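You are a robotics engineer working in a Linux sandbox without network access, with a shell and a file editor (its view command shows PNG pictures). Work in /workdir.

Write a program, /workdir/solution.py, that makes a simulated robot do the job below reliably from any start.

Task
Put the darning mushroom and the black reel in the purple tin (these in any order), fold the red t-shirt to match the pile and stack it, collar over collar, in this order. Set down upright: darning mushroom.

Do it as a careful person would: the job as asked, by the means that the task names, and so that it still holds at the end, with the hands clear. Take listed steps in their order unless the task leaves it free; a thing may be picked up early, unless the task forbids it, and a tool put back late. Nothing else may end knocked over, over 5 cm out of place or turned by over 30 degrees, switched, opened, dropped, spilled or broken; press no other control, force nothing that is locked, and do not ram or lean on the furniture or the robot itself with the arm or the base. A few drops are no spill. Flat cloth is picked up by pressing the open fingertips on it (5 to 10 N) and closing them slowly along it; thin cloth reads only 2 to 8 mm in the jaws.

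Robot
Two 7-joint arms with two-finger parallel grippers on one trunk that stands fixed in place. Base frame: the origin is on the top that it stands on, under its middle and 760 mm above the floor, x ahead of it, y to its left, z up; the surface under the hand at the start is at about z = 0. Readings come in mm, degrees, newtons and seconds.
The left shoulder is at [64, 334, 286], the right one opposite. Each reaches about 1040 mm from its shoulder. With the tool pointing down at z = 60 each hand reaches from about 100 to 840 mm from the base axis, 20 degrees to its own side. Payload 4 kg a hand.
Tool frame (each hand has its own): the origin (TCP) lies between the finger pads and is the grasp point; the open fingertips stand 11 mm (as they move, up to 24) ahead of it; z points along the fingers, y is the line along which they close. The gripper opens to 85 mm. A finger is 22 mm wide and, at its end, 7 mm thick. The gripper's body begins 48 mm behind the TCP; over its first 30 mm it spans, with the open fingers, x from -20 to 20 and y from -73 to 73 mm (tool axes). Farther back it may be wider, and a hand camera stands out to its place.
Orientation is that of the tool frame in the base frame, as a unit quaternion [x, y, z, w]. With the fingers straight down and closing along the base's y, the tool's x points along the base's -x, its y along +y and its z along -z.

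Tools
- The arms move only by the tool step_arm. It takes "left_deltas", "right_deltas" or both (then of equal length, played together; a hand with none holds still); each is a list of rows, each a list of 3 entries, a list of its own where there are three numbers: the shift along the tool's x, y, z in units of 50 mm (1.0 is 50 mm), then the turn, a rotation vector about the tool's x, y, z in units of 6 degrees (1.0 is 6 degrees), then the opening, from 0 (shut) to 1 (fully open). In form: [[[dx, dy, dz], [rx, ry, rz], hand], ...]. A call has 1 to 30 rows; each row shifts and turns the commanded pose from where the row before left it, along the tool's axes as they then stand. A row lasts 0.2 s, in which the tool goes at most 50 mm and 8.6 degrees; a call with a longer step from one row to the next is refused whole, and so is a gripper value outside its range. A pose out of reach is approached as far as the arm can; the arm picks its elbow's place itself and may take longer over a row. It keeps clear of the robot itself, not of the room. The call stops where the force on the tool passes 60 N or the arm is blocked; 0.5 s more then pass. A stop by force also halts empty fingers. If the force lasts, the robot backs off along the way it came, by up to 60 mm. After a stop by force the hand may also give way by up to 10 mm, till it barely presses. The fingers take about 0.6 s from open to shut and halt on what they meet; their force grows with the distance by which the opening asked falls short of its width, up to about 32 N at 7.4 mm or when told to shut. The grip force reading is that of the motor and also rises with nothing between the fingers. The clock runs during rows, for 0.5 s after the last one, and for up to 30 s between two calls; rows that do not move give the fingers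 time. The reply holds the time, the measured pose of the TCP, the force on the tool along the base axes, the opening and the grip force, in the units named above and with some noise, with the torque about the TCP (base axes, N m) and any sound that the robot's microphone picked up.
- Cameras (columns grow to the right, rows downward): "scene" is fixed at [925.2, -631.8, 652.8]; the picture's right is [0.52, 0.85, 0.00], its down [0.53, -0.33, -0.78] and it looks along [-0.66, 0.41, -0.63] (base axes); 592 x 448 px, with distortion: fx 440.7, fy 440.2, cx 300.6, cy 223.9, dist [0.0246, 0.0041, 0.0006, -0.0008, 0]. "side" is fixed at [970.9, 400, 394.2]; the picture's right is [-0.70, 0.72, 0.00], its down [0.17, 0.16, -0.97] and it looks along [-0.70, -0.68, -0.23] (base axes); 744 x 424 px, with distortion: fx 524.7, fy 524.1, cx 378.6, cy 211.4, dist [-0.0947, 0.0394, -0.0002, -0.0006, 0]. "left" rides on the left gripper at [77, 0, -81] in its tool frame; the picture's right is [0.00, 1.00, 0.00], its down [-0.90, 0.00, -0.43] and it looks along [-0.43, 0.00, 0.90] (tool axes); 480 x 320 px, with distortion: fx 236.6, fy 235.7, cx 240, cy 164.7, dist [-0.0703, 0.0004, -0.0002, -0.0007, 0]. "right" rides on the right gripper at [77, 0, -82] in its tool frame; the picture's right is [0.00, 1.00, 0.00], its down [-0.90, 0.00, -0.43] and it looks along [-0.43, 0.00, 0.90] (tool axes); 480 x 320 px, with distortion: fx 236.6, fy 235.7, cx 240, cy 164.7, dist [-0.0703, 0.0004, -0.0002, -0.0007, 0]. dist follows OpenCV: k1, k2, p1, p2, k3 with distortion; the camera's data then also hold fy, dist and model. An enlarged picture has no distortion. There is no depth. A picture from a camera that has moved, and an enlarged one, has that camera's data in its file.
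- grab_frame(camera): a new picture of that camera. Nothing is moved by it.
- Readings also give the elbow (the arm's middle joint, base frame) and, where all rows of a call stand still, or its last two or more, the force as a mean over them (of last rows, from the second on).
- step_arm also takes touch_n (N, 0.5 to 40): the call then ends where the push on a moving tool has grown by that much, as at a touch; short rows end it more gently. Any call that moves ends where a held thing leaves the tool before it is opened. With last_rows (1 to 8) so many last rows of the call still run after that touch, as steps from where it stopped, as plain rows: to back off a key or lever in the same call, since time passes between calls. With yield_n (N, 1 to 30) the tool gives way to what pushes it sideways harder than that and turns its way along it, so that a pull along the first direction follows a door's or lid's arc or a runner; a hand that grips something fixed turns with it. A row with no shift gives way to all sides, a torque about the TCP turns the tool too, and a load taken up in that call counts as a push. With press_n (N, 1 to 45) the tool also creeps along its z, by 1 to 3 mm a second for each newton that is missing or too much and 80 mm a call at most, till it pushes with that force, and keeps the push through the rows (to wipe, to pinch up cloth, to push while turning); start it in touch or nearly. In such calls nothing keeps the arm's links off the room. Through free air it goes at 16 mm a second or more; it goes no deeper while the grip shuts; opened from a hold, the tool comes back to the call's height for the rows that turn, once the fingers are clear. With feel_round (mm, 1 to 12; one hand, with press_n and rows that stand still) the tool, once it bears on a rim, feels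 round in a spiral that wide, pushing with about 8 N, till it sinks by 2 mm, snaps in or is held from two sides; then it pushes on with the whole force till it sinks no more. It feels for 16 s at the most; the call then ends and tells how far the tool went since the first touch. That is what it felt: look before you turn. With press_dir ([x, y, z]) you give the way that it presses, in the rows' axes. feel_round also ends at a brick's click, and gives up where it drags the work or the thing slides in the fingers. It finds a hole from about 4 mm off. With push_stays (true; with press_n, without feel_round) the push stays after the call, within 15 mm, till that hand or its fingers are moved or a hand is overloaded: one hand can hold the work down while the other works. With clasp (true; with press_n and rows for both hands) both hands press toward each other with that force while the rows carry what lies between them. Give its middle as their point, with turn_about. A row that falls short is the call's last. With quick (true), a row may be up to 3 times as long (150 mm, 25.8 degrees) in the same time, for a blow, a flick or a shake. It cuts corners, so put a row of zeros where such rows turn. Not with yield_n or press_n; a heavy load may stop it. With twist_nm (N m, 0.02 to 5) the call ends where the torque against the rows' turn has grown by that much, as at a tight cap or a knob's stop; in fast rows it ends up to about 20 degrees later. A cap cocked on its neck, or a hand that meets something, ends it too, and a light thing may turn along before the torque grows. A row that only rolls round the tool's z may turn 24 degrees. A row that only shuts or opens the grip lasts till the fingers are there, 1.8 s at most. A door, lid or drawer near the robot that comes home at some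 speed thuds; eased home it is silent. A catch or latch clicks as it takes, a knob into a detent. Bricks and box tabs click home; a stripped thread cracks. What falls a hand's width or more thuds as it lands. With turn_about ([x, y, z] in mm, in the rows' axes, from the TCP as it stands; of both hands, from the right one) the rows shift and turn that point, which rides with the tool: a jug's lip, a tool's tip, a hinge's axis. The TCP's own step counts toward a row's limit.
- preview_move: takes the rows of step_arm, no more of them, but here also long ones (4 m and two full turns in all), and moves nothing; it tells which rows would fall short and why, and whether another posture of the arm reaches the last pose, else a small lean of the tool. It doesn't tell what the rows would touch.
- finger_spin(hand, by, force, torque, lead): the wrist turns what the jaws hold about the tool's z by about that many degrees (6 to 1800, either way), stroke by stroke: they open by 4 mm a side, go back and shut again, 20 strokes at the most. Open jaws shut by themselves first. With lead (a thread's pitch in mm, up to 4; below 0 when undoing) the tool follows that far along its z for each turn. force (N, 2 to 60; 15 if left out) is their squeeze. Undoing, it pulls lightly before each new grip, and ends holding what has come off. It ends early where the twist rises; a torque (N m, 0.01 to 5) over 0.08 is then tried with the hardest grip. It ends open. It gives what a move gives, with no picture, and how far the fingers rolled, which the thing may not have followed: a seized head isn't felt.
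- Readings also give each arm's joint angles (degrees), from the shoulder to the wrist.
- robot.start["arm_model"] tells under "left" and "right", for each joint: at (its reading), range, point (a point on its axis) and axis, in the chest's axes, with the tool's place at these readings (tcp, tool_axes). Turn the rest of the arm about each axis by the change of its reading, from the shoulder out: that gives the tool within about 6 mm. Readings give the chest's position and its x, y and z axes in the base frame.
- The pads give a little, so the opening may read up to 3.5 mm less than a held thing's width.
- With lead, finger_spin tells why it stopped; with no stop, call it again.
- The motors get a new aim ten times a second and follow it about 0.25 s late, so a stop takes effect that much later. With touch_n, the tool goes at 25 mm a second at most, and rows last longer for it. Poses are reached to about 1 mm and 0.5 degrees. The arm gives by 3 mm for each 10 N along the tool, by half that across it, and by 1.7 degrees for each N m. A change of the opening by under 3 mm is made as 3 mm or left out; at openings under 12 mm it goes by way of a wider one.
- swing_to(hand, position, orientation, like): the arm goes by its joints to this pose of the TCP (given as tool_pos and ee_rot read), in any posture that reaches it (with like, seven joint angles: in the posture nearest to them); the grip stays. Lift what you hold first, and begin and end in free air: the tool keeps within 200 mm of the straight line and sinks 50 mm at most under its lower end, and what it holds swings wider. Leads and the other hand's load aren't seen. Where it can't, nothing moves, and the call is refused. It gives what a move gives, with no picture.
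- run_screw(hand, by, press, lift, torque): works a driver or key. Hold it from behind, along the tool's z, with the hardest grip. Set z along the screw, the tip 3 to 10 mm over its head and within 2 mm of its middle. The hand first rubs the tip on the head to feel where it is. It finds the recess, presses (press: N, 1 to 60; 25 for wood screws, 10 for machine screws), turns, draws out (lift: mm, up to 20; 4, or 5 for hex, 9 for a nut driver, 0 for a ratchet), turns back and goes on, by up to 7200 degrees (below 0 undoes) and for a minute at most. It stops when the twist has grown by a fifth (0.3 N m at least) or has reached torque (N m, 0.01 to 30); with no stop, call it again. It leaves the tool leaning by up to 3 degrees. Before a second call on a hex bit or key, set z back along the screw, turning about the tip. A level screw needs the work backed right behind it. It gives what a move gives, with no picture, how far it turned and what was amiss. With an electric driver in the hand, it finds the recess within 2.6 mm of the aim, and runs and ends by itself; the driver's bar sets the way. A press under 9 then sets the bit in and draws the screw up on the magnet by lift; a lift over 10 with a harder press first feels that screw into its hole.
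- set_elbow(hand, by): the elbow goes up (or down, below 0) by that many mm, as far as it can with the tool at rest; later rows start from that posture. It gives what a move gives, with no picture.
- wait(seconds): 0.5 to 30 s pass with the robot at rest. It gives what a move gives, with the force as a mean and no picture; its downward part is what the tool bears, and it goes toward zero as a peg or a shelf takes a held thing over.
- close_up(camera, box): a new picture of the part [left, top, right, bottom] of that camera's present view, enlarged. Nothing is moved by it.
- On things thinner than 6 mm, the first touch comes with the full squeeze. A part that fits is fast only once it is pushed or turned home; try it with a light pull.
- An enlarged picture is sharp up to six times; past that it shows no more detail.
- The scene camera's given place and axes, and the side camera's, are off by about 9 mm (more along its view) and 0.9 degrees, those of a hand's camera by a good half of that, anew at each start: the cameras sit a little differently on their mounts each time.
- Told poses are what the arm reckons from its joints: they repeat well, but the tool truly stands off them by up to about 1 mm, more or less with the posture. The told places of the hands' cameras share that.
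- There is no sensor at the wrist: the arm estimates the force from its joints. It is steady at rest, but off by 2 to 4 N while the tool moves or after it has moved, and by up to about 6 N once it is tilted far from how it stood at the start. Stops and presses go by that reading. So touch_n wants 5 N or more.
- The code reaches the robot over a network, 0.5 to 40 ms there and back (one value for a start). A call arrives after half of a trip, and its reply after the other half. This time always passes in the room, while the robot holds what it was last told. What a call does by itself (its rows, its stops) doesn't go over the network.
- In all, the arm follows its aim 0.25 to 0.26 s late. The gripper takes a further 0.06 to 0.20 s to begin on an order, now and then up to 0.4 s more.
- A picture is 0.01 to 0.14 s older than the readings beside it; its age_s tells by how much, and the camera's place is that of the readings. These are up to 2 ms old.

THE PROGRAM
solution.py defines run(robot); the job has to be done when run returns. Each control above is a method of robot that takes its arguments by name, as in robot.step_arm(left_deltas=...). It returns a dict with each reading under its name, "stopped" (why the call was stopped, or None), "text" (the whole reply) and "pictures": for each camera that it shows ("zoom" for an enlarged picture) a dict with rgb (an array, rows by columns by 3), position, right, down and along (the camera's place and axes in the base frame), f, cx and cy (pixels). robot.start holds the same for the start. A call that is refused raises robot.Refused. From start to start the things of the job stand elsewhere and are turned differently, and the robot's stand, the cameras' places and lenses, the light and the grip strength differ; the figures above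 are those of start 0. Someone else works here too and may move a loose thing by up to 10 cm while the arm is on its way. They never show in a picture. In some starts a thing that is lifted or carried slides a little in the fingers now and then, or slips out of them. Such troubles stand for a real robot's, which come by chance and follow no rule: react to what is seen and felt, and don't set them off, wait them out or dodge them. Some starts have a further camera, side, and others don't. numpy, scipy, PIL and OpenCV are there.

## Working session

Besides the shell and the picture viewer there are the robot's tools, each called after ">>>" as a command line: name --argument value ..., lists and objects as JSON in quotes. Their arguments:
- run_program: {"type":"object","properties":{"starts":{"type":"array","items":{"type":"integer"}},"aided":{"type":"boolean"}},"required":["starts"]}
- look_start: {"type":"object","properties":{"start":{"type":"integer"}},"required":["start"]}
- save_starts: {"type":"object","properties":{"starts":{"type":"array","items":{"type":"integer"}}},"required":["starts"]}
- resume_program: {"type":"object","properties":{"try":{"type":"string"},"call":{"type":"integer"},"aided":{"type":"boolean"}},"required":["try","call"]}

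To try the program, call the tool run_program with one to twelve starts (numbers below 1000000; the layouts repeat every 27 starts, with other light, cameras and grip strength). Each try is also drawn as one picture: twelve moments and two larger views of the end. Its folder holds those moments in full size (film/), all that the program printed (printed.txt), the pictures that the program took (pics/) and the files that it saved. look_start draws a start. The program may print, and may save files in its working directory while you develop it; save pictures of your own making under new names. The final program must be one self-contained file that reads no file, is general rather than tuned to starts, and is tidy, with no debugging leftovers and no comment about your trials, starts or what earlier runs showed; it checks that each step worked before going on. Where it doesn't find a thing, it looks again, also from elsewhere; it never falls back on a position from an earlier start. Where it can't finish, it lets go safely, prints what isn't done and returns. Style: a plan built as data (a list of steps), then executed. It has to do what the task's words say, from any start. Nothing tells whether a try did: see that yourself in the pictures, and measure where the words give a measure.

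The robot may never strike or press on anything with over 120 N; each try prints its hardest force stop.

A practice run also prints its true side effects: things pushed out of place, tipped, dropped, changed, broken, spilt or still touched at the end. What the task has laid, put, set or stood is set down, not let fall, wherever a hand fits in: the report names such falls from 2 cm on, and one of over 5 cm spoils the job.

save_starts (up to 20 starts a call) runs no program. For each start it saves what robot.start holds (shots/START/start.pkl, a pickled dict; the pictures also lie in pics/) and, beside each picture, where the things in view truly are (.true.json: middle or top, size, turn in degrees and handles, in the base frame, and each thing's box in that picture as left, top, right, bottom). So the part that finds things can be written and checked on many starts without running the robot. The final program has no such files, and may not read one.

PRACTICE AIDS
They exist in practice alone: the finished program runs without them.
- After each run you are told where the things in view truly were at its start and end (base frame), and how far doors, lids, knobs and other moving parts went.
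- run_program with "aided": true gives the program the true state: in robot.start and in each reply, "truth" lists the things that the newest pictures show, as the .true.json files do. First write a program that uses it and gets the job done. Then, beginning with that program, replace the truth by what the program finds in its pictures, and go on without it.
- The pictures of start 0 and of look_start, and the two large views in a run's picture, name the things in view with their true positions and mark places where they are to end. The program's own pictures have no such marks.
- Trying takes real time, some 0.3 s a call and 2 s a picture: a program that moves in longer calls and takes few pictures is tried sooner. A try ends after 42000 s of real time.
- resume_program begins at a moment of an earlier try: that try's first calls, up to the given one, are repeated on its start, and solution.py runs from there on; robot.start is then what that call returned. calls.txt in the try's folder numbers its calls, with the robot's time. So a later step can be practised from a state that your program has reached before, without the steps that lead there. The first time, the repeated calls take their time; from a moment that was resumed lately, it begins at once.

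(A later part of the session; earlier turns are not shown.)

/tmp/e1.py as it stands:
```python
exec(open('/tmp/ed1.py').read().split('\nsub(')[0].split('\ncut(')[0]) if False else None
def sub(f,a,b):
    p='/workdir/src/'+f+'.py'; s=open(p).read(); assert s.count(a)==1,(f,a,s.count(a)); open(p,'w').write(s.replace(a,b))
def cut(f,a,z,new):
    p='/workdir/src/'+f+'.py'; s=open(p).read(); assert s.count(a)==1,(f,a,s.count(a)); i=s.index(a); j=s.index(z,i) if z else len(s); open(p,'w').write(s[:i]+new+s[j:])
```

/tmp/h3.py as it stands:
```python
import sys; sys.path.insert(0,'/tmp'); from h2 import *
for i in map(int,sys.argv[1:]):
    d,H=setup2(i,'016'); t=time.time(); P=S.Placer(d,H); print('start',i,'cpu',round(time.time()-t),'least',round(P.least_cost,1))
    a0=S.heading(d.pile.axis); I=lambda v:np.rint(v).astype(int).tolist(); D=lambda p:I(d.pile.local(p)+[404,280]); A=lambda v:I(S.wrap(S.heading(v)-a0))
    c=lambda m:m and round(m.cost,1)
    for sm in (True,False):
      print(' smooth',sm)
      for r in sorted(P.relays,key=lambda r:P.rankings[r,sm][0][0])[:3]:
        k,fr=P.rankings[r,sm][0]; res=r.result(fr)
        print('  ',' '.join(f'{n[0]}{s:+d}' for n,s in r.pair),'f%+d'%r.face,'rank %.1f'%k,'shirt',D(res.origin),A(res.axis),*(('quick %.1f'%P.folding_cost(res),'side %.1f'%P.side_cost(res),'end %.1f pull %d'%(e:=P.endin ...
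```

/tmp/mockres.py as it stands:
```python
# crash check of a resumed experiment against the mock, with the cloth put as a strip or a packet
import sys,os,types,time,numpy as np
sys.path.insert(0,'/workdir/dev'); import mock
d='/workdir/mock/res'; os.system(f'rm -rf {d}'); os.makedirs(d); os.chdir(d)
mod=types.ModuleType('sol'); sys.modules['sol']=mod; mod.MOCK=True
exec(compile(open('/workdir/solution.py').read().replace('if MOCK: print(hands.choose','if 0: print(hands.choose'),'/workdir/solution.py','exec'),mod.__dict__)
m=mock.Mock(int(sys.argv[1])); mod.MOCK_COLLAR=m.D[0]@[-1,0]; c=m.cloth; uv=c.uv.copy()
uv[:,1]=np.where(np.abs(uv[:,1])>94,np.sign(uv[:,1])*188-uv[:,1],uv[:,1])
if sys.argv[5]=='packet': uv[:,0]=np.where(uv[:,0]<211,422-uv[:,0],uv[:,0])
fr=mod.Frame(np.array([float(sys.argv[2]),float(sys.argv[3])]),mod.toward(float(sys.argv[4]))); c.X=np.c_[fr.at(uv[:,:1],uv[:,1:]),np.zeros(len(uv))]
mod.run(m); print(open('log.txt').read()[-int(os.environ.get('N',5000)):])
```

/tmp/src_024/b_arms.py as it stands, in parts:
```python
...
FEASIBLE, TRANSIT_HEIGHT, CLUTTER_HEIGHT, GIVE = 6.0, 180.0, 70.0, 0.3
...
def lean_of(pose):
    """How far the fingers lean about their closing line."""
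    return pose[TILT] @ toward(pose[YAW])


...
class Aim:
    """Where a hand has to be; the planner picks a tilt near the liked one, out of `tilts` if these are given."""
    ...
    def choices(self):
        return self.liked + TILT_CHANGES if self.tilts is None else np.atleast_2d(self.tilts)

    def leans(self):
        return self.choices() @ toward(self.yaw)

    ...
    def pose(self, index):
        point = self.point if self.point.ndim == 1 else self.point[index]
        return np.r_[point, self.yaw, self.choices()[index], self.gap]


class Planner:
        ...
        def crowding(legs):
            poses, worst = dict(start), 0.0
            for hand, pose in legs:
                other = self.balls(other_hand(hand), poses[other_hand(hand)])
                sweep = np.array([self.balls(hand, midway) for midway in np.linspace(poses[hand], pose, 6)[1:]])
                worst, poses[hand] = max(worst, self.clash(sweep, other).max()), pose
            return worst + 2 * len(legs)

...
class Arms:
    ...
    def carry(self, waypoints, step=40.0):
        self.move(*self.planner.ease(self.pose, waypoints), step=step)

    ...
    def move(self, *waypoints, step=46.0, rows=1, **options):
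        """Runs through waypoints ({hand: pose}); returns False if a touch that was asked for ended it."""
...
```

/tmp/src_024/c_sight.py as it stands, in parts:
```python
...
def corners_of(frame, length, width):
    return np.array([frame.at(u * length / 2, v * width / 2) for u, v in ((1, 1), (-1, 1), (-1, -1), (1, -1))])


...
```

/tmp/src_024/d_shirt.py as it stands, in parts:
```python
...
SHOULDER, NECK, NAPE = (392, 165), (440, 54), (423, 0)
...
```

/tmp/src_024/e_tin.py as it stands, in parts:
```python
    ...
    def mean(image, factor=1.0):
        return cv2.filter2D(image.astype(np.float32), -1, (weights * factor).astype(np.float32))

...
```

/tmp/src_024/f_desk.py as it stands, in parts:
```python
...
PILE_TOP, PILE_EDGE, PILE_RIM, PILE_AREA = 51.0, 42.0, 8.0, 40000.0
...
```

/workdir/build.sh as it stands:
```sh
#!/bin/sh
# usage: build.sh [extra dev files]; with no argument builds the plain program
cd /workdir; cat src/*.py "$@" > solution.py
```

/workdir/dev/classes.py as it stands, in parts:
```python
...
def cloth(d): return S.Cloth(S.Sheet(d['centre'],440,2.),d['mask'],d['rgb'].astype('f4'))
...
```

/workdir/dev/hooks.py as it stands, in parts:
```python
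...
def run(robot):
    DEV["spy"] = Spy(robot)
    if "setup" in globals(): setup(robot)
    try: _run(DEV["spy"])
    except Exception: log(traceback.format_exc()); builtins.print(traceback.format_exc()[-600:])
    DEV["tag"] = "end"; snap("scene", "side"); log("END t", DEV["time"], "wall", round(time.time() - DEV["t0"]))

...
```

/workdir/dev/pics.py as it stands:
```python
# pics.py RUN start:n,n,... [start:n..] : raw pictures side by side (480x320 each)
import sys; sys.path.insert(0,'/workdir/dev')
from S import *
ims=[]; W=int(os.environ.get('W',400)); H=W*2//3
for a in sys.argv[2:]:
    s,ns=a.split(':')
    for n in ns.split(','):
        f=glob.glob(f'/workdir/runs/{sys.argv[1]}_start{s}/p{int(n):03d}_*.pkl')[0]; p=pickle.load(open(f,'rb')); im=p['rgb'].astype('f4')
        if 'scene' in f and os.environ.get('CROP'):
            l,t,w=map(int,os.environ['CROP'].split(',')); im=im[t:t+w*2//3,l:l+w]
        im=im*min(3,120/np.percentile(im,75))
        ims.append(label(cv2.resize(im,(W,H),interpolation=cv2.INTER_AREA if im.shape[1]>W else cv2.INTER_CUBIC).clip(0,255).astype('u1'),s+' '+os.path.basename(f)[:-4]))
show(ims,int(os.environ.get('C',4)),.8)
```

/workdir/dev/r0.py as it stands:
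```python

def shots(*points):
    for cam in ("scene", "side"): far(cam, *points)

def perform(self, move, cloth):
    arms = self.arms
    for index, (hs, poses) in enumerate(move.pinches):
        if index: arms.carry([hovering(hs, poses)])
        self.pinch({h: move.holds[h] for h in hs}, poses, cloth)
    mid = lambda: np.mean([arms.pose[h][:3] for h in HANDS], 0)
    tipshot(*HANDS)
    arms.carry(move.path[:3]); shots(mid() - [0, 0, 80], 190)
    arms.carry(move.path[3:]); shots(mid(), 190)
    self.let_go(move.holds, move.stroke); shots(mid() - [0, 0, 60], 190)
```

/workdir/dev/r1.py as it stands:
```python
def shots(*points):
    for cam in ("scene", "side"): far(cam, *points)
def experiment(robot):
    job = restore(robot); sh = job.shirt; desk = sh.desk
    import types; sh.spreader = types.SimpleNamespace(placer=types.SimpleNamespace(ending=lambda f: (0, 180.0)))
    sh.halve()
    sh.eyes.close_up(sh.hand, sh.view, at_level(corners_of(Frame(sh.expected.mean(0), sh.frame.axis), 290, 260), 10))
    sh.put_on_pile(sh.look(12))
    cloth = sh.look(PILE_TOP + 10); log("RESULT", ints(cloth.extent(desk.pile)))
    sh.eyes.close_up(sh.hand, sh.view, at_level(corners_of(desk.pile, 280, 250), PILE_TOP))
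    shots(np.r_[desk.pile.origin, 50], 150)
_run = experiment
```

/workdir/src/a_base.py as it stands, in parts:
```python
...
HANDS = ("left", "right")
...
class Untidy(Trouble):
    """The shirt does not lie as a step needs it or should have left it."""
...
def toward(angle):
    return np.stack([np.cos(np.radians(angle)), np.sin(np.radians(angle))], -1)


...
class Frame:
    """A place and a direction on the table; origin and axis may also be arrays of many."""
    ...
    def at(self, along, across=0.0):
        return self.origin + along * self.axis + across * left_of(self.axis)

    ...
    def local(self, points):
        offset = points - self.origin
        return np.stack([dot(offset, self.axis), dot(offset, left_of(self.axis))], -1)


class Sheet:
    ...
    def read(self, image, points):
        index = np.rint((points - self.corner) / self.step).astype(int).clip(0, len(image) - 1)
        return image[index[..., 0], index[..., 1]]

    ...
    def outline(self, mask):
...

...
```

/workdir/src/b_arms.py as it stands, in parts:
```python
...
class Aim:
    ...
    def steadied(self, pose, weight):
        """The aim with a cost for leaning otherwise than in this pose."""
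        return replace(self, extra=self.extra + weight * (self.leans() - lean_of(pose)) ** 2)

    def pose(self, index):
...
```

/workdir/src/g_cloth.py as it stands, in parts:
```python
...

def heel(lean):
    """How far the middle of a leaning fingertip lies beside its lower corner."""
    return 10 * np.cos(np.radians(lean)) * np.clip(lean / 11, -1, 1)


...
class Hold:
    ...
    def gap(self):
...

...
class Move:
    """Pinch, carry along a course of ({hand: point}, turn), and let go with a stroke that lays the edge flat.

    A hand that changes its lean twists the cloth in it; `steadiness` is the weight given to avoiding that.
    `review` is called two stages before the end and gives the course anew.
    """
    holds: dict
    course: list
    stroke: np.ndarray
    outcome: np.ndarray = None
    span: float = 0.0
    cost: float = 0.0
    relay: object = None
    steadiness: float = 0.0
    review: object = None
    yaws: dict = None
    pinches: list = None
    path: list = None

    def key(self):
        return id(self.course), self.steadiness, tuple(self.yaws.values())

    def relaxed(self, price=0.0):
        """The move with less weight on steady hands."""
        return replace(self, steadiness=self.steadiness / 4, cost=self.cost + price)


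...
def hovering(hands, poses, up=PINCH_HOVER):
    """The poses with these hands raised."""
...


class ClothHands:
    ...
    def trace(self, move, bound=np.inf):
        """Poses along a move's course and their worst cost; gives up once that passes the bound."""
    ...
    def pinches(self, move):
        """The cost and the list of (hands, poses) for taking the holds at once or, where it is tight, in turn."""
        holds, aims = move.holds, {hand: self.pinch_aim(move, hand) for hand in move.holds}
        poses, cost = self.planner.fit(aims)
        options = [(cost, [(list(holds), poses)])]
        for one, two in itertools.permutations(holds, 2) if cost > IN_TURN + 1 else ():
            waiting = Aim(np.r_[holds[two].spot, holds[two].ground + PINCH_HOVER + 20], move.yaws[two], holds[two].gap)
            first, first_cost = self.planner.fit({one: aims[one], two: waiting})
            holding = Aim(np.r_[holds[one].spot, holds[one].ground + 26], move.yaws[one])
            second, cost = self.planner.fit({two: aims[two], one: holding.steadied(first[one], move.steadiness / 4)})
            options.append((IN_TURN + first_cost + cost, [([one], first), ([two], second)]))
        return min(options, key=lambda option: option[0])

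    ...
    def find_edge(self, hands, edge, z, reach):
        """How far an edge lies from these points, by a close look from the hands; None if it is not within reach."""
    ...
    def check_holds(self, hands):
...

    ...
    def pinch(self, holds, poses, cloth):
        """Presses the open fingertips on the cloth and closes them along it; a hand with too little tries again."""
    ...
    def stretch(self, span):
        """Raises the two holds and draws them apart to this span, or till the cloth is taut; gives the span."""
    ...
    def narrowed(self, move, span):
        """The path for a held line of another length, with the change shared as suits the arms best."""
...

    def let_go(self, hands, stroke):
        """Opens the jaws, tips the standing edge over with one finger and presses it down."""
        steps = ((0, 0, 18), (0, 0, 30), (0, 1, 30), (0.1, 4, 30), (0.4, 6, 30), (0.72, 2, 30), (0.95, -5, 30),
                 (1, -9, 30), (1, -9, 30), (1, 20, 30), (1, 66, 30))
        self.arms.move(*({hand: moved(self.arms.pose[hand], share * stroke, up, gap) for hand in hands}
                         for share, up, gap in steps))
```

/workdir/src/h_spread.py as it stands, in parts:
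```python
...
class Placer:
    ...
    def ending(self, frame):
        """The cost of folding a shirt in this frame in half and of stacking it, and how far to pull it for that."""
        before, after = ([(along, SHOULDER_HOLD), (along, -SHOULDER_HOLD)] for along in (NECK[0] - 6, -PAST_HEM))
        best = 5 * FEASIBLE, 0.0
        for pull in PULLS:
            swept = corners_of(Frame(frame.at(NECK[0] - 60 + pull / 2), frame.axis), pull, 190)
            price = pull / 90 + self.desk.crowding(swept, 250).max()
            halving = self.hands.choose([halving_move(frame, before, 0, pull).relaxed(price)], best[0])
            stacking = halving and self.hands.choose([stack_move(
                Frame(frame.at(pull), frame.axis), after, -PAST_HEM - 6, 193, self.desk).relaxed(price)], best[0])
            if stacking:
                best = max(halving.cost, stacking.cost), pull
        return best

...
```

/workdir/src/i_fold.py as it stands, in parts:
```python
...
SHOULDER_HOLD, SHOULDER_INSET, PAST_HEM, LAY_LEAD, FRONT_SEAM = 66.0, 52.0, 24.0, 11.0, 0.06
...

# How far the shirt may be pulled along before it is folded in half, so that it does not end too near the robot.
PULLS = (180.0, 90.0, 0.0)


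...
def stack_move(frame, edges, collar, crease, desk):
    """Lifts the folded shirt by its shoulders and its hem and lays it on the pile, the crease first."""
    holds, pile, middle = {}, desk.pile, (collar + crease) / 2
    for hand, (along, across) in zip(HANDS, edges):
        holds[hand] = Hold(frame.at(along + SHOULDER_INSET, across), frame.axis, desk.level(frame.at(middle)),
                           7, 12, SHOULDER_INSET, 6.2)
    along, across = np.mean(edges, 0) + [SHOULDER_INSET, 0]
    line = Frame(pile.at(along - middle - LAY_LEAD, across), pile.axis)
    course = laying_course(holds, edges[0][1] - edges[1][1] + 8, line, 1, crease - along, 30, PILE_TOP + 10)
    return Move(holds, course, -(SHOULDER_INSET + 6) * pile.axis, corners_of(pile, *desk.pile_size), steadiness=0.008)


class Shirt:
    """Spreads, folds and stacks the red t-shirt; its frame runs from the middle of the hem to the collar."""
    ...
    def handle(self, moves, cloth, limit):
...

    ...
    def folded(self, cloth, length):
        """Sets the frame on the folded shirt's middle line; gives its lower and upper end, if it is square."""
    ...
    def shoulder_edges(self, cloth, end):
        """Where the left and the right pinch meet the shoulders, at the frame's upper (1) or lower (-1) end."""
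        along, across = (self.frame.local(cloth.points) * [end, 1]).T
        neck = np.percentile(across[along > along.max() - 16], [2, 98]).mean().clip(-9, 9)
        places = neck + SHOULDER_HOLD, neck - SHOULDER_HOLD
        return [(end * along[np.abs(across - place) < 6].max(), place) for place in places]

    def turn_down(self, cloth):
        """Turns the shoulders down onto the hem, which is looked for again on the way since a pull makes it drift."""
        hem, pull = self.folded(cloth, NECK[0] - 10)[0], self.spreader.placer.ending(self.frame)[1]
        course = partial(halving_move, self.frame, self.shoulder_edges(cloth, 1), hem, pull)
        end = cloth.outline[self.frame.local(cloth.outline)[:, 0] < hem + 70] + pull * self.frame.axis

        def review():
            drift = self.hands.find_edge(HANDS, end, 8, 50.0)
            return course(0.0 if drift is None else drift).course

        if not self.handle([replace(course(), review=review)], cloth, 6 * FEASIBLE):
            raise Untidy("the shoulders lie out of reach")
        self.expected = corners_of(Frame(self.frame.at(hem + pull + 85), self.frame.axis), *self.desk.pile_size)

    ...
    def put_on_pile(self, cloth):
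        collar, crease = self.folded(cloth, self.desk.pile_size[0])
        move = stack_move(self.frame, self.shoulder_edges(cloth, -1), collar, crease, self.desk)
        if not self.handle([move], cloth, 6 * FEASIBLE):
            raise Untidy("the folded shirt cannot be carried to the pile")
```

>>> resume_program --try "016_start13" --call 235 --aided true

```text
start 13: the program ran to its end; ended at 441 s after 77 calls; force stops 0; side effects: none; picture: runs/026_start13/film.png
truly, at the start (base frame, mm): darning mushroom middle [199.0, -119.0, 41.0], turned 135.0 degrees; purple tin top [311.0, -191.0, 13.0], turned 135.0 degrees; black reel middle [221.0, -47.0, 29.0], turned 135.0 degrees; red t-shirt middle [688.0, -363.0, 35.0], its own corners (two of the hem, then the upper outer ends) [[714.0, -398.0, 1.0], [665.0, -377.0, 2.0], [600.0, -288.0, 1.0], [757.0, -350.0, 1.0]], the middle of its top edge [668.0, -341.0, 56.0], 18% lying open; bottle cap middle [351.0, -717.0, 185.0], turned 147.0 degrees; water bottle middle [351.0, -717.0, 94.0], turned 147.0 degrees; butterfly ornament middle [112.0, -741.0, 295.0], turned 135.0 degrees; folded yellow t-shirt middle [442.0, -2.0, 40.0], turned 136.0 degrees; crumpled tissue middle [320.0, -629.0, 8.0], its own corners [[343.0, -640.0, 0.0], [324.0, -607.0, 0.0], [301.0, -620.0, 0.0], [315.0, -656.0, 0.0]], 56% lying open; tub lid middle [339.0, -834.0, 115.0], turned 139.0 degrees; folded teal t-shirt middle [437.0, 5.0, 19.0], turned 134.0 degrees; white pile board middle [440.0, 3.0, 5.0], turned 135.0 degrees; aerial cable end middle [-10.0, -599.0, 363.0]; tissue pack middle [210.0, -715.0, 26.0]; bead loop middle [456.0, -751.0, 5.0], turned to 0.0 degrees (shut -35.0, open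 35.0); purple tin middle [311.0, -191.0, 27.0], turned 135.0 degrees
truly, at the end (base frame, mm): darning mushroom middle [332.0, -215.0, 45.0], turned 135.0 degrees; purple tin top [311.0, -191.0, 13.0], turned 135.0 degrees; black reel middle [287.0, -168.0, 33.0], turned 117.0 degrees; red t-shirt middle [453.0, -3.0, 64.0], its own corners (two of the hem, then the upper outer ends) [[432.0, -104.0, 63.0], [364.0, -33.0, 61.0], [409.0, 35.0, 65.0], [457.0, -16.0, 56.0]], the middle of its top edge [382.0, -82.0, 52.0], 30% lying open; folded yellow t-shirt middle [442.0, -2.0, 40.0], turned 136.0 degrees; folded teal t-shirt middle [437.0, 5.0, 19.0], turned 134.0 degrees; white pile board middle [440.0, 3.0, 5.0], turned 135.0 degrees; purple tin middle [311.0, -191.0, 27.0], turned 135.0 degrees; small work board middle [272.0, -152.0, 5.0], turned 135.0 degrees
truly, parts that move: bead loop turns from -35 (shut) to 35 (open) degrees: 0 at the start, 0 to 0 on the way, 0 at the end; blue door tag turns from -35 (shut) to 35 (open) degrees: -0 at the start, -0 to -0 on the way, -0 at the end; door key turns from -35 (shut) to 35 (open) degrees: 0 at the start, 0 to 0 on the way, 0 at the end; black door tag turns from -35 (shut) to 35 (open) degrees: -0 at the start, -0 to -0 on the way, -0 at the end; key fob turns from -35 (shut) to 35 (open) degrees: -0 at the start, -0 to -0 on the way, -0 at the end; cellar key turns from -35 (shut) to 35 (open) degrees: 0 at the start, 0 to 0 on the way, 0 at the end
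```

```bash
cd /workdir && grep -v '^  \.' runs/026_start13/log.txt | cut -c1-240; cat /tmp/h3.out; ls runs/026_start13 | grep pkl | tr '\n' ' '
```

```text
STEP halve
LOOK p004_look_right.pkl t=346.1 wall=24 spread 0.52 truth [[454, -549, 10], [401, -473, 23], [653, -321, 8], [674, -312, 31], [746, -238, 2]] 0.54 42.0
FOLDED 430 [[1, -97], [437, 97]] pile [[-393, -467], [47, -232]] area 788 ridges 0.6
   -> [416, -506] 39 [[1, -97], [438, 97]] fill 0.93
CHOSE cost 7.7 span 0 left [671, -216] in -141 -> [542, -332, 34] right [753, -321] in -141 -> [628, -434, 28] stroke -141 cpu 0.6
  PREVIEW 21 every row is in reach
PINCH {'left': (4, 3.0)}
CORR p005_pinch_left.pkl [3, -3]
SEAT {'left': [4.0, 0.2]}
TIPS shut left z[3.5, 0.3] cmd[1.0, -1.7] pitch 14.0 lean 31 F8 g6.8
PINCH {'right': (4, 3.0)}
CORR p007_pinch_right.pkl [-8, 4]
SEAT {'right': [3.3, -0.2]}
TIPS shut right z[3.0, -0.5] cmd[0.3, -2.5] pitch 14.8 lean 18 F2 g6.8
DRIFT p010_carry_right.pkl [33, -40]
LOOK p016_look_right.pkl t=396.5 wall=980 spread 0.28 truth [[632, -473, 8], [568, -405, 10], [605, -342, 14], [640, -388, 6], [570, -461, 2]] 0.29 39.0
FOLDED 223 [[141, -151], [383, 59]] pile [[-253, -500], [-24, -302]] area 417 ridges 0.65
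   -> [468, -566] 47 [[146, -99], [374, 99]] fill 0.92
LOOK p019_look_right.pkl t=402.0 wall=1001 spread 0.28 truth [[632, -473, 8], [568, -405, 10], [605, -342, 14], [640, -388, 6], [570, -461, 2]] 0.29 39.0
FOLDED 223 [[148, -100], [376, 100]] pile [[-251, -501], [-22, -302]] area 417 ridges 0.64
   -> [479, -576] 50 [[150, -101], [375, 101]] fill 0.92
CHOSE cost 10.4 span 0 left [554, -370] in 38 -> [352, -1, 79] right [659, -450] in 50 -> [442, -82, 74] stroke -133 cpu 0.9
  PREVIEW 19 every row is in reach
PINCH {'left': (7, 6.2), 'right': (7, 6.2)}
CORR p020_pinch_left.pkl [-1, -5]
CORR p021_pinch_right.pkl [-6, -1]
SEAT {'left': [6.4, -0.0], 'right': [4.4, -0.6]}
TIPS shut left z[5.4, 1.7] cmd[3.4, -0.1] pitch 14.4 lean -30 F10 g8.5 | right z[3.9, 0.5] cmd[1.4, -2.2] pitch 14.4 lean 12 F13 g6.8
LOOK p029_look_left.pkl t=440.3 wall=1703 spread 0.28 truth [[432, -104, 63], [364, -33, 61], [409, 35, 65], [457, -16, 56], [382, -82, 52]] 0.3 86.0
RESULT [[-120, -111], [104, 97]]
END t 440.3 wall 1711
start 1 cpu 131 least 5.1
 smooth True
   h+1 h-1 f+1 rank 0.0 shirt [99, -215] 18 quick 6.9 side 0.8 end 6.0 pull 180 2.1 4.6
   c+1 c-1 f-1 rank 5.3 shirt [501, -118] -172
   c+1 c-1 f+1 rank 6.4 shirt [104, -64] -32
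 smooth False
   c+1 c-1 f-1 rank 0.0 shirt [501, -118] -172
   c+1 c-1 f+1 rank 1.1 shirt [104, -64] -32
   h+1 h-1 f+1 rank 5.9 shirt [55, -81] -12 quick 21.3 side 6.9 end 17.4 pull 180 5.1 21.2
start 11 cpu 74 least 4.9
 smooth True
   h+1 h-1 f+1 rank 0.0 shirt [103, -97] -3 quick 5.6 side 0.6 end 4.4 pull 180 2.2 3.0
   c+1 c-1 f-1 rank 6.4 shirt [530, -140] 177
   c+1 c-1 f+1 rank 11.2 shirt [62, 16] -53
 smooth False
   c+1 c-1 f-1 rank 0.0 shirt [530, -140] 177
   c+1 c-1 f+1 rank 4.7 shirt [62, 16] -53
   h+1 h-1 f+1 rank 8.6 shirt [104, -69] -13 quick 9.4 side 3.5 end 5.8 pull 180 5.3 3.6
start 13 cpu 199 least 6.0
 smooth True
   h+1 h-1 f+1 rank 0.0 shirt [19, -9] -17 quick 7.4 side 0.2 end 7.5 pull 90 9.2 4.5
   c+1 c-1 f+1 rank 7.1 shirt [125, -48] -37
   c+1 c-1 f-1 rank 10.8 shirt [439, -101] -177
 smooth False
   c+1 c-1 f+1 rank 0.0 shirt [125, -48] -37
   c+1 c-1 f-1 rank 3.7 shirt [439, -101] -177
   h+1 h-1 f+1 rank 9.7 shirt [19, -9] -17 quick 7.4 side 0.2 end 7.5 pull 90 9.2 4.5
p000_start_left.pkl p001_start_right.pkl p002_look_right.pkl p003_look_right.pkl p004_look_right.pkl p005_pinch_left.pkl p006_pinch_left.pkl p007_pinch_right.pkl p008_pinch_right.pkl p009_carry_left.pkl p010_carry_right.pkl p011_letgo_scene.pkl p012_letgo_left.pkl p013_letgo_right.pkl p014_letgo_left.pkl p015_letgo_right.pkl p016_look_right.pkl p017_start_zright.pkl p018_look_right.pkl p019_look_right.pkl p020_pinch_left.pkl p021_pinch_right.pkl p022_pinch_left.pkl p023_pinch_right.pkl p024_letgo_scene.pkl p025_letgo_left.pkl p026_letgo_right.pkl p027_letgo_left.pkl p028_letgo_right.pkl p029_look_left.pkl p030_start_zleft.pkl p031_start_scene.pkl p032_start_zscene.pkl p033_start_side.pkl p034_start_zside.pkl p035_end_scene.pkl p036_end_side.pkl 
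```

```bash
cd /workdir && W=520 C=3 python3 dev/pics.py 026 13:5,6,7,8,9,10,16,17,30 && grep '^  \.' runs/026_start13/log.txt | sed -n 5,32p | cut -c1-250
```

```text
  . ready t=352.5 swing [7s] r [753 -320 179 -51 14 0] F[0 1 -1] g40.4 j[1 47 1 56 -1 63 -51] like[1 47 0 56 0 63 -52]
  . ready t=354.3 n3 [6s] l [704 -202 70 -51 16 -26] F[0 1 1] g68.0 j[32 65 -8 44 -7 43 21] | r [752 -321 89 -51 7 0] F[-1 0 -1] g67.6 j[1 57 2 51 -2 65 -51] 
  . pinch t=355.6 n2 [4s] l [707 -206 33 -51 16 -26] F[-1 0 1] g68.0 j[32 69 -8 44 -7 40 22] 
  . pinch t=357.7 n8 [33s] l [707 -206 2 -51 19 -24] F[-1 2 6] g68.4 j[35 70 -6 46 -5 35 19] 
  . pinch t=359.1 n4 [29s] l [709 -204 2 -51 16 -27] F[0 2 8] g68.8 j[31 72 -10 44 -7 37 23] 
  . pinch t=362.5 n14 [90s] l [686 -223 8 -51 8 -33] F[2 3 8] g6.8 j[28 74 -17 40 -11 43 28] 
  . carry t=365.0 n6 [79s] l [671 -216 21 -51 42 -6] F[0 0 0] g6.0 j[66 70 33 60 5 25 -15] | r [785 -307 68 -51 9 -16] F[0 -1 -1] g67.6 j[13 65 12 40 7 69 -62] 
  . pinch t=366.7 n2 [43s] r [778 -302 30 -51 9 -16] F[1 1 -2] g67.6 j[14 66 12 45 7 64 -63] 
  . pinch t=368.9 n8 [55s] r [778 -302 -1 -51 11 -14] F[-1 -1 7] g68.4 j[14 66 11 52 7 54 -64] 
  . pinch t=370.2 n4 [31s] r [778 -302 -1 -51 8 -17] F[-1 -1 4] g68.0 j[14 70 12 43 7 63 -64] 
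  . pinch t=373.5 n14 [98s] r [753 -321 5 -51 0 -23] F[1 0 2] g6.8 j[15 75 15 32 9 79 -63] 
  . carry t=380.7 n28 [229s] l [633 -259 138 -51 42 -7] F[1 0 -1] g6.0 j[68 61 28 54 11 40 -16] | r [717 -361 137 -51 7 -14] F[-1 0 0] g6.0 j[7 50 5 59 11 66 -58] 
  . carry t=383.9 n8 [101s] l [561 -382 31 -51 29 -23] F[-1 1 2] g6.0 j[64 70 14 45 3 31 -14] | r [671 -457 26 -51 7 -10] F[0 1 -1] g6.0 j[-10 52 -4 77 18 44 -56] 
  . letgo t=387.3 n11 [83s] l [516 -418 96 -51 29 -23] F[0 1 0] g30.0 j[68 68 16 38 3 42 -18] | r [626 -493 92 -51 8 -9] F[0 1 -1] g30.0 j[-15 42 -6 84 16 46 -50] 
  . look t=389.3 n2 [8s] l [516 -419 179 -51 29 -30] F[-1 1 1] g30.0 j[67 58 12 46 2 36 -15] | r [627 -494 179 -51 7 -9] F[0 0 -1] g30.0 j[-17 36 -8 77 15 59 -48] 
  . look t=393.4 swing [15s] l [414 -23 420 -45 0 -7] F[0 0 2] g30.0 j[40 24 -2 52 -4 100 2] like[42 24 0 52 0 100 3]
  . look t=395.4 swing [6s] r [586 -308 249 -46 9 -9] F[1 0 -1] g30.0 j[12 25 5 82 9 66 -57] like[9 25 0 82 0 66 -55]
  . look t=396.5 n1 [4s] l [414 -23 420 -45 0 -7] F[0 0 2] g30.0 j[41 24 -2 52 -4 100 2] | r [586 -308 249 -46 9 -9] F[1 0 -1] g40.0 j[12 25 5 82 9 66 -57] 
  . look t=398.4 swing [6s] r [585 -313 243 -50 13 -18] F[0 0 0] g40.0 j[26 25 18 88 15 60 -67] like[15 25 0 87 0 62 -65]
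  . look t=400.0 swing [5s] l [329 61 420 -45 0 0] F[-1 0 0] g30.0 j[43 10 -3 70 0 100 0] like[45 10 0 71 0 100 0]
  . look t=402.0 swing [6s] r [605 -348 329 -50 9 -10] F[-1 0 -2] g40.0 j[10 26 9 66 6 80 -53] like[5 26 0 66 0 81 -55]
  . ready t=406.2 swing [14s] r [629 -470 180 -40 -5 12] F[0 1 -1] g40.0 j[-21 51 -4 48 -6 90 -22] like[-19 51 0 48 0 91 -21]
  . ready t=410.0 swing [15s] l [532 -398 180 -52 30 -27] F[0 0 -1] g30.0 j[65 58 10 47 8 38 -15] like[62 58 0 46 0 39 -10]
  . ready t=411.3 n3 [4s] l [532 -397 71 -52 23 -20] F[0 1 0] g68.4 j[62 71 6 31 6 50 -12] | r [629 -470 68 -40 -6 12] F[-1 1 0] g68.4 j[-21 56 -4 58 -7 75 -19] 
  . pinch t=412.5 n2 [4s] l [532 -403 33 -52 23 -20] F[-1 2 1] g68.4 j[62 74 7 30 6 47 -13] | r [624 -471 30 -40 -6 12] F[0 0 0] g68.4 j[-21 58 -4 61 -7 70 -18] 
  . pinch t=414.7 n8 [47s] l [533 -404 5 -52 19 -24] F[0 2 7] g68.8 j[59 75 2 33 3 41 -9] | r [626 -469 -2 -40 -9 8] F[-1 2 8] g69.2 j[-18 62 -1 58 -4 70 -21] 
  . pinch t=416.0 n4 [42s] l [530 -405 3 -52 24 -20] F[0 1 10] g69.2 j[63 77 8 30 6 45 -15] | r [623 -472 -3 -40 -6 11] F[-1 3 10] g69.5 j[-21 61 -3 62 -6 67 -19] 
  . pinch t=419.3 n14 [123s] l [554 -387 10 -52 30 -15] F[-2 -1 10] g8.5 j[65 78 13 28 10 48 -18] | r [644 -451 5 -40 0 18] F[-2 -2 13] g6.8 j[-25 60 -8 64 -11 63 -14] 
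```

View /workdir/view/a.png

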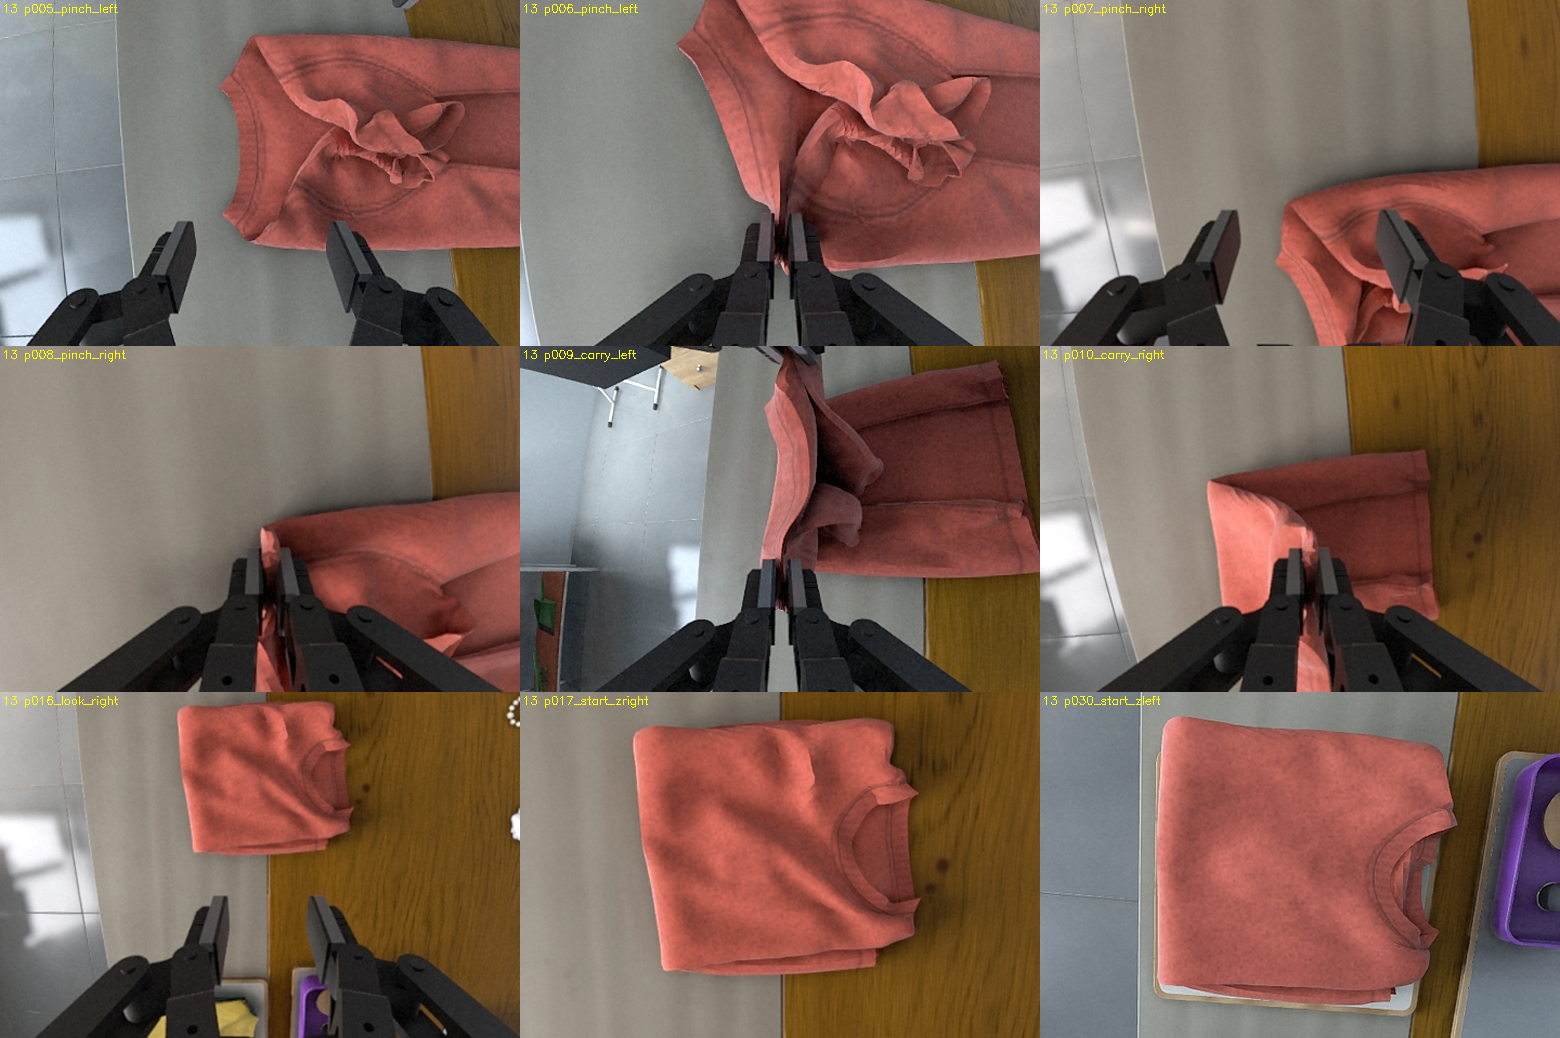

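```bash
cd /workdir && cat > /tmp/ed33.py <<'EOF'
exec(open('/tmp/e1.py').read())
sub('b_arms','''        """The aim with a cost for leaning otherwise than in this pose."""
        return replace(self, extra=self.extra + weight * (self.leans() - lean_of(pose)) ** 2)
''','''        """The aim with a cost for leaning otherwise than in this pose, and a smaller one for pitching."""
        pitches = self.choices() @ toward(self.yaw + 90)
        return replace(self, extra=self.extra + weight * ((self.leans() - lean_of(pose)) ** 2 + pitches ** 2 / 4))
''')
sub('g_cloth','''    `review` is called two stages before the end and gives the course anew.
''','''    `steer` is told how far from their holds the hands have pinched, and yields courses with the stages to run.
''')
sub('g_cloth','    review: object = None\n','    steer: object = None\n')
sub('g_cloth','''def heel(lean):
    """How far the middle of a leaning fingertip lies beside its lower corner."""
    return 10 * np.cos(np.radians(lean)) * np.clip(lean / 11, -1, 1)
''','''def heel(lean):
    """How far the middle of a leaning fingertip lies beside its lower corner."""
    return 10 * np.cos(np.radians(lean)) * np.clip(lean / 11, -1, 1)
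''')
sub('g_cloth','''            holding = Aim(np.r_[holds[one].spot, holds[one].ground + 26], move.yaws[one])
''','''            place = first[one][:2] + holds[one].gap / 2 * holds[one].inward
            holding = Aim(np.r_[place, holds[one].ground + 26], move.yaws[one])
''')
cut('g_cloth','    def perform(self, move, cloth):','    def let_go','''    def perform(self, move, cloth):
        arms, places = self.arms, {}
        for hands, poses in move.pinches:
            if places:
                holding = {hand: np.r_[place, poses[hand][2:]] for hand, place in places.items()}
                arms.carry([hovering(hands, {**poses, **holding})])
            self.pinch({hand: move.holds[hand] for hand in hands}, poses, cloth)
            places.update({hand: arms.pose[hand][:2] for hand in hands})
        self.thicknesses, self.missed = [arms.gap(hand) for hand in move.holds], []
        self.moves_made += 1
        if move.steer:
            for course, stages in move.steer(np.array([places[hand] - move.holds[hand].spot for hand in HANDS])):
                arms.carry(self.trace(replace(move, course=course))[0][stages])
        else:
            arms.carry(self.narrowed(move, self.stretch(move.span)) if move.span else move.path)
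        self.check_holds(move.holds)
        self.let_go(move.holds, move.stroke)

''')
sub('i_fold','''30, PILE_TOP + 10)
''','''30, PILE_TOP + 10)
    for (points, _), hanging in zip(course, (1, 1, 1, 1, 0.5, 0)):
        for hand, edge in zip(HANDS, edges):
            points[hand] += (edge[0] + SHOULDER_INSET - along) * np.r_[(1 - hanging) * pile.axis, -hanging]
''')
cut('i_fold','    def turn_down(self, cloth):','        self.expected = corners_of(Frame(self.frame.at(hem + pull','''    def as_held(self, edges, offsets):
        """The edges made as uneven as the two pinches came out, so that the hands carry the shirt without skew."""
        return edges + np.outer((offsets - offsets.mean(0)) @ self.frame.axis, [1, 0])

    def turn_down(self, cloth):
        """Turns the shoulders down onto the hem, which is looked for again on the way since a pull makes it drift."""
        hem, pull = self.folded(cloth, NECK[0] - 10)[0], self.spreader.placer.ending(self.frame)[1]
        edges, plan = self.shoulder_edges(cloth, 1), partial(halving_move, self.frame, hem=hem, pull=pull)
        end = cloth.outline[self.frame.local(cloth.outline)[:, 0] < hem + 70] + pull * self.frame.axis

        def steer(offsets):
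            held = self.as_held(edges, offsets)
            yield plan(held).course, slice(-2)
            drift = self.hands.find_edge(HANDS, end, 8, 10 + pull / 3)
            yield plan(held, drift=0.0 if drift is None else drift).course, slice(-2, None)

        if not self.handle([replace(plan(edges), steer=steer)], cloth, 6 * FEASIBLE):
            raise Untidy("the shoulders lie out of reach")
''')
cut('i_fold','        move = stack_move(self.frame, self.shoulder_edges(cloth, -1)','            raise Untidy("the folded shirt cannot','''        edges = self.shoulder_edges(cloth, -1)
        plan = partial(stack_move, self.frame, collar=collar, crease=crease, desk=self.desk)

        def steer(offsets):
            yield plan(self.as_held(edges, offsets)).course, slice(None)

        if not self.handle([replace(plan(edges), steer=steer)], cloth, 6 * FEASIBLE):
''')
sub('i_fold','''        return [(end * along[np.abs(across - place) < 6].max(), place) for place in places]''','''        return np.array([(end * along[np.abs(across - place) < 6].max(), place) for place in places])''')
sub('i_fold','''# How far the shirt may be pulled along before it is folded in half, so that it does not end too near the robot.
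PULLS = (180.0, 90.0, 0.0)
''','''# How far the shirt may be pulled along before it is halved, lest it end too near the robot, and at what price.
PULLS = ((120.0, 5.0), (0.0, 0.0), (60.0, 3.0), (180.0, 7.0))
''')
sub('h_spread','''        for pull in PULLS:
''','''        for pull, price in PULLS:
''')
sub('h_spread','''            price = pull / 90 + self.desk.crowding(swept, 250).max()
''','''            price += self.desk.crowding(swept, 250).max()
''')
EOF
python3 /tmp/ed33.py && sed -i 's/ending=lambda f: (0, 180.0)/ending=lambda f: (0, 120.0)/' dev/r1.py && ./build.sh dev/hooks.py dev/res.py dev/r0.py dev/r1.py && N=40000 python3 /tmp/mockres.py 13 416 -506 39 strip | grep -v '^  \.' | cut -c1-200; (python3 /tmp/h3.py 1 11 > /tmp/h3a.out &  python3 /tmp/h3.py 13 > /tmp/h3b.out; wait); cat /tmp/h3a.out /tmp/h3b.out
```

```text
STEP halve
LOOK p002_look_right.pkl t=2.2 wall=1 spread 0.50 truth [[397, -483, 0], [435, -529, 0], [639, -249, 0], [714, -342, 0], [745, -240, 0]] 0 0
FOLDED 430 [[5, -87], [441, 94]] pile [[-395, -461], [53, -232]] area 759 ridges 0.11
   -> [414, -503] 39 [[5, -91], [441, 90]] fill 0.96
CHOSE cost 7.9 span 0 left [673, -208] in -141 -> [496, -362, 32] right [757, -311] in -141 -> [580, -466, 25] stroke -141 cpu 0.7
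  PREVIEW 16 every row is in reach
PINCH {'left': (4, 3.0), 'right': (4, 3.0)}
CORR p003_pinch_left.pkl [1, -4]
CORR p004_pinch_right.pkl [2, 1]
SEAT {'left': [-2.0, -3.5], 'right': [-2.0, -3.5]}
TIPS shut left z[-5.0, -6.5] cmd[-5.0, -6.5] pitch 8.6 lean 42 F0 g3.5 | right z[-5.0, -6.5] cmd[-5.0, -6.5] pitch 7.9 lean 12 F0 g3.5
DRIFT p006_carry_right.pkl [-23, -9]
LOOK p009_look_right.pkl t=34.8 wall=4 spread 0.23 truth [[464, -416, 0], [512, -473, 0], [656, -393, 0], [586, -285, 0], [526, -412, 0]] 0 0
FOLDED 223 [[101, -81], [311, 99]] pile [[-299, -437], [-77, -236]] area 348 ridges 0.14
   -> [408, -496] 39 [[101, -88], [311, 90]] fill 0.93
LOOK p011_look_right.pkl t=37.0 wall=4 spread 0.23 truth [[464, -416, 0], [512, -473, 0], [656, -393, 0], [586, -285, 0], [526, -412, 0]] 0 0
FOLDED 223 [[101, -87], [311, 90]] pile [[-298, -437], [-77, -237]] area 346 ridges 0.14
   -> [407, -495] 38 [[101, -87], [311, 89]] fill 0.93
CHOSE cost 4.7 span 0 left [488, -346] in 38 -> [362, -3, 76] right [568, -451] in 38 -> [449, -88, 75] stroke -133 cpu 0.2
  PREVIEW 19 every row is in reach
PINCH {'left': (7, 6.2), 'right': (7, 6.2)}
CORR p012_pinch_left.pkl [-4, -7]
CORR p013_pinch_right.pkl [0, -4]
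SEAT {'left': [-2.0, -3.5], 'right': [-2.0, -3.5]}
SEAT {'left': [-2.0, -3.5], 'right': [-2.0, -3.5]}
SEAT {'left': [-2.0, -3.5], 'right': [-2.0, -3.5]}
TIPS shut left z[-7.4, -8.9] cmd[-7.4, -8.9] pitch 6.3 lean -24 F0 g3.5 | right z[-7.4, -8.9] cmd[-7.4, -8.9] pitch 6.3 lean 18 F0 g3.5
LOOK p014_look_left.pkl t=80.3 wall=7 spread 0.18 truth [[382, 24, 51], [494, -39, 51], [537, -25, 51], [459, 74, 51], [403, -49, 51]] 0 0
RESULT [[-69, -94], [103, 82]]
END t 80.3 wall 7

start 1 cpu 164 least 8.5
 smooth True
   h+1 h-1 f+1 rank 0.0 shirt [99, -215] 18 quick 10.8 side 0.8 end 10.1 pull 120 2.1 6.3
   c+1 c-1 f-1 rank 5.3 shirt [501, -118] -172
   c+1 c-1 f+1 rank 6.4 shirt [104, -64] -32
 smooth False
   c+1 c-1 f-1 rank 0.0 shirt [501, -118] -172
   c+1 c-1 f+1 rank 1.1 shirt [104, -64] -32
   h+1 h-1 f+1 rank 5.9 shirt [55, -81] -12 quick 26.9 side 6.9 end 18.7 pull 120 11.3 19.7
start 11 cpu 92 least 8.2
 smooth True
   h+1 h-1 f+1 rank 0.0 shirt [103, -97] -3 quick 9.0 side 0.6 end 7.7 pull 120 2.7 3.7
   c+1 c-1 f-1 rank 6.4 shirt [530, -140] 177
   c+1 c-1 f+1 rank 11.2 shirt [62, 16] -53
 smooth False
   c+1 c-1 f-1 rank 0.0 shirt [530, -140] 177
   c+1 c-1 f+1 rank 4.7 shirt [62, 16] -53
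   h+1 h-1 f+1 rank 8.6 shirt [104, -69] -13 quick 13.2 side 3.5 end 9.7 pull 60 9.4 7.5
start 13 cpu 201 least 7.6
 smooth True
   h+1 h-1 f+1 rank 0.0 shirt [17, -47] -7 quick 8.8 side 0.1 end 7.9 pull 0 8.7 10.1
   c+1 c-1 f+1 rank 7.1 shirt [125, -48] -37
   c+1 c-1 f-1 rank 10.8 shirt [439, -101] -177
 smooth False
   c+1 c-1 f+1 rank 0.0 shirt [125, -48] -37
   c+1 c-1 f-1 rank 3.7 shirt [439, -101] -177
   h+1 h-1 f+1 rank 9.7 shirt [19, -9] -17 quick 9.0 side 0.2 end 10.0 pull 60 9.5 4.6
```

```bash
cd /workdir && ./build.sh dev/hooks.py && tail -25 dev/mock.py | cut -c1-220; (timeout 560 python3 dev/mock.py 2 > /tmp/m2.out 2>&1 & timeout 560 python3 dev/mock.py 0 > /tmp/m0.out 2>&1; wait); tail -5 /tmp/m2.out /tmp/m0.out | cut -c1-250; ls mock
```

```text
        B=lambda x,y:s.D[0]@[x,y]+s.D[1]; a0=45*(s.lay=='B')
        box(B(431,-560),(260,240),a0,0,25,(40,70,130)); box(B(-190,-120),(220,500),a0,0,40,(60,110,100))
        for n,col in(('small work board',(70,70,70)),('white pile board',(150,150,150)),('folded yellow t-shirt',(145,125,52)),('purple tin',(50,26,76))):
            t=s.T[n]; box(np.array(t['centre']),t['size'],t['yaw'],*t['foot_top_z'],col)
        t=s.T['folded yellow t-shirt']; c=np.array(t['centre'][:2])+R2(t['yaw'])@[0,70]; box(c,(90,8),t['yaw'],51,51,(120,104,44))
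        for b in((60,330),(60,-330),(0,0)): cyl(np.array(b),46,46,0,135,(120,120,120))
        o=s.obj['darning mushroom']; cyl(o,27,10,o[2]+3,o[2]+15,(125,99,70)); cyl(o,9,9,o[2],o[2]+64,(125,99,70)); o=s.obj['black reel']; cyl(o,12,12,o[2],o[2]+40,(28,28,28)); [cyl(o,r,r,o[2]+40,o[2]+40,(c,c,c)) for r,c 
        X=s.cloth.X+[0,0,4]; uv,z=proj(p,X); ok=(z>30)&(np.abs(proj({**p,'dist':None},X)[0]-[W/2,H/2]).max(1)<W*.9)&(X[:,2]>-5)
        for t in s.cloth.T[ok[s.cloth.T].all(1)]:
            a=np.cross(X[t[1]]-X[t[0]],X[t[2]]-X[t[0]])[2]>0
            cv2.fillConvexPoly(im,(uv[t]*16).astype('i4'),(140,62,54) if a else (115,50,44),shift=4)
        return {**p,'rgb':(im/s.gains[p['cam']]).astype('u1')}
    def truth(s):
        C=s.cloth.X[s.cloth.idx].round().tolist()
        return [dict(name='red t-shirt',own_corners=C[:4],neck=C[4],lies_open=0,top_z=0)]+[dict(name=n,centre=list(o.round()),tilt=0) for n,o in s.obj.items()]
    def grab_frame(s,camera): return dict(pictures={camera:s.render(s.cam(camera))},truth=s.truth())
    def close_up(s,camera,box):
        p=s.cam(camera); H,W=p['rgb'].shape[:2]; assert 0<=box[0]<box[2]<=W and 0<=box[1]<box[3]<=H; k=W/(box[2]-box[0])
        p.update(f=p['f']*k,cx=(p['cx']-box[0])*k,cy=(p['cy']-box[1])*k); p.pop('dist'); p.pop('fy')
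        return dict(pictures={'zoom':s.render(p)},truth=s.truth())
if __name__=='__main__':
    i=int(sys.argv[1]); d=f'/workdir/mock/m_start{i}'; os.system(f'rm -rf {d}'); os.makedirs(d); os.chdir(d)
    import types; mod=types.ModuleType('sol'); sys.modules['sol']=mod; mod.MOCK=True
    exec(compile(open('/workdir/solution.py').read(),'/workdir/solution.py','exec'),mod.__dict__)
    m=Mock(i,eval(sys.argv[2]) if len(sys.argv)>2 else 'heap'); mod.MOCK_COLLAR=m.D[0]@[-1,0]; t=time.time(); mod.run(m); print('sim',round(m.t),'calls',m.calls,'wall',round(time.time()-t),m.worst)
m_start0
m_start1
m_start11
m_start2
restail: option used in invalid context -- 5
```

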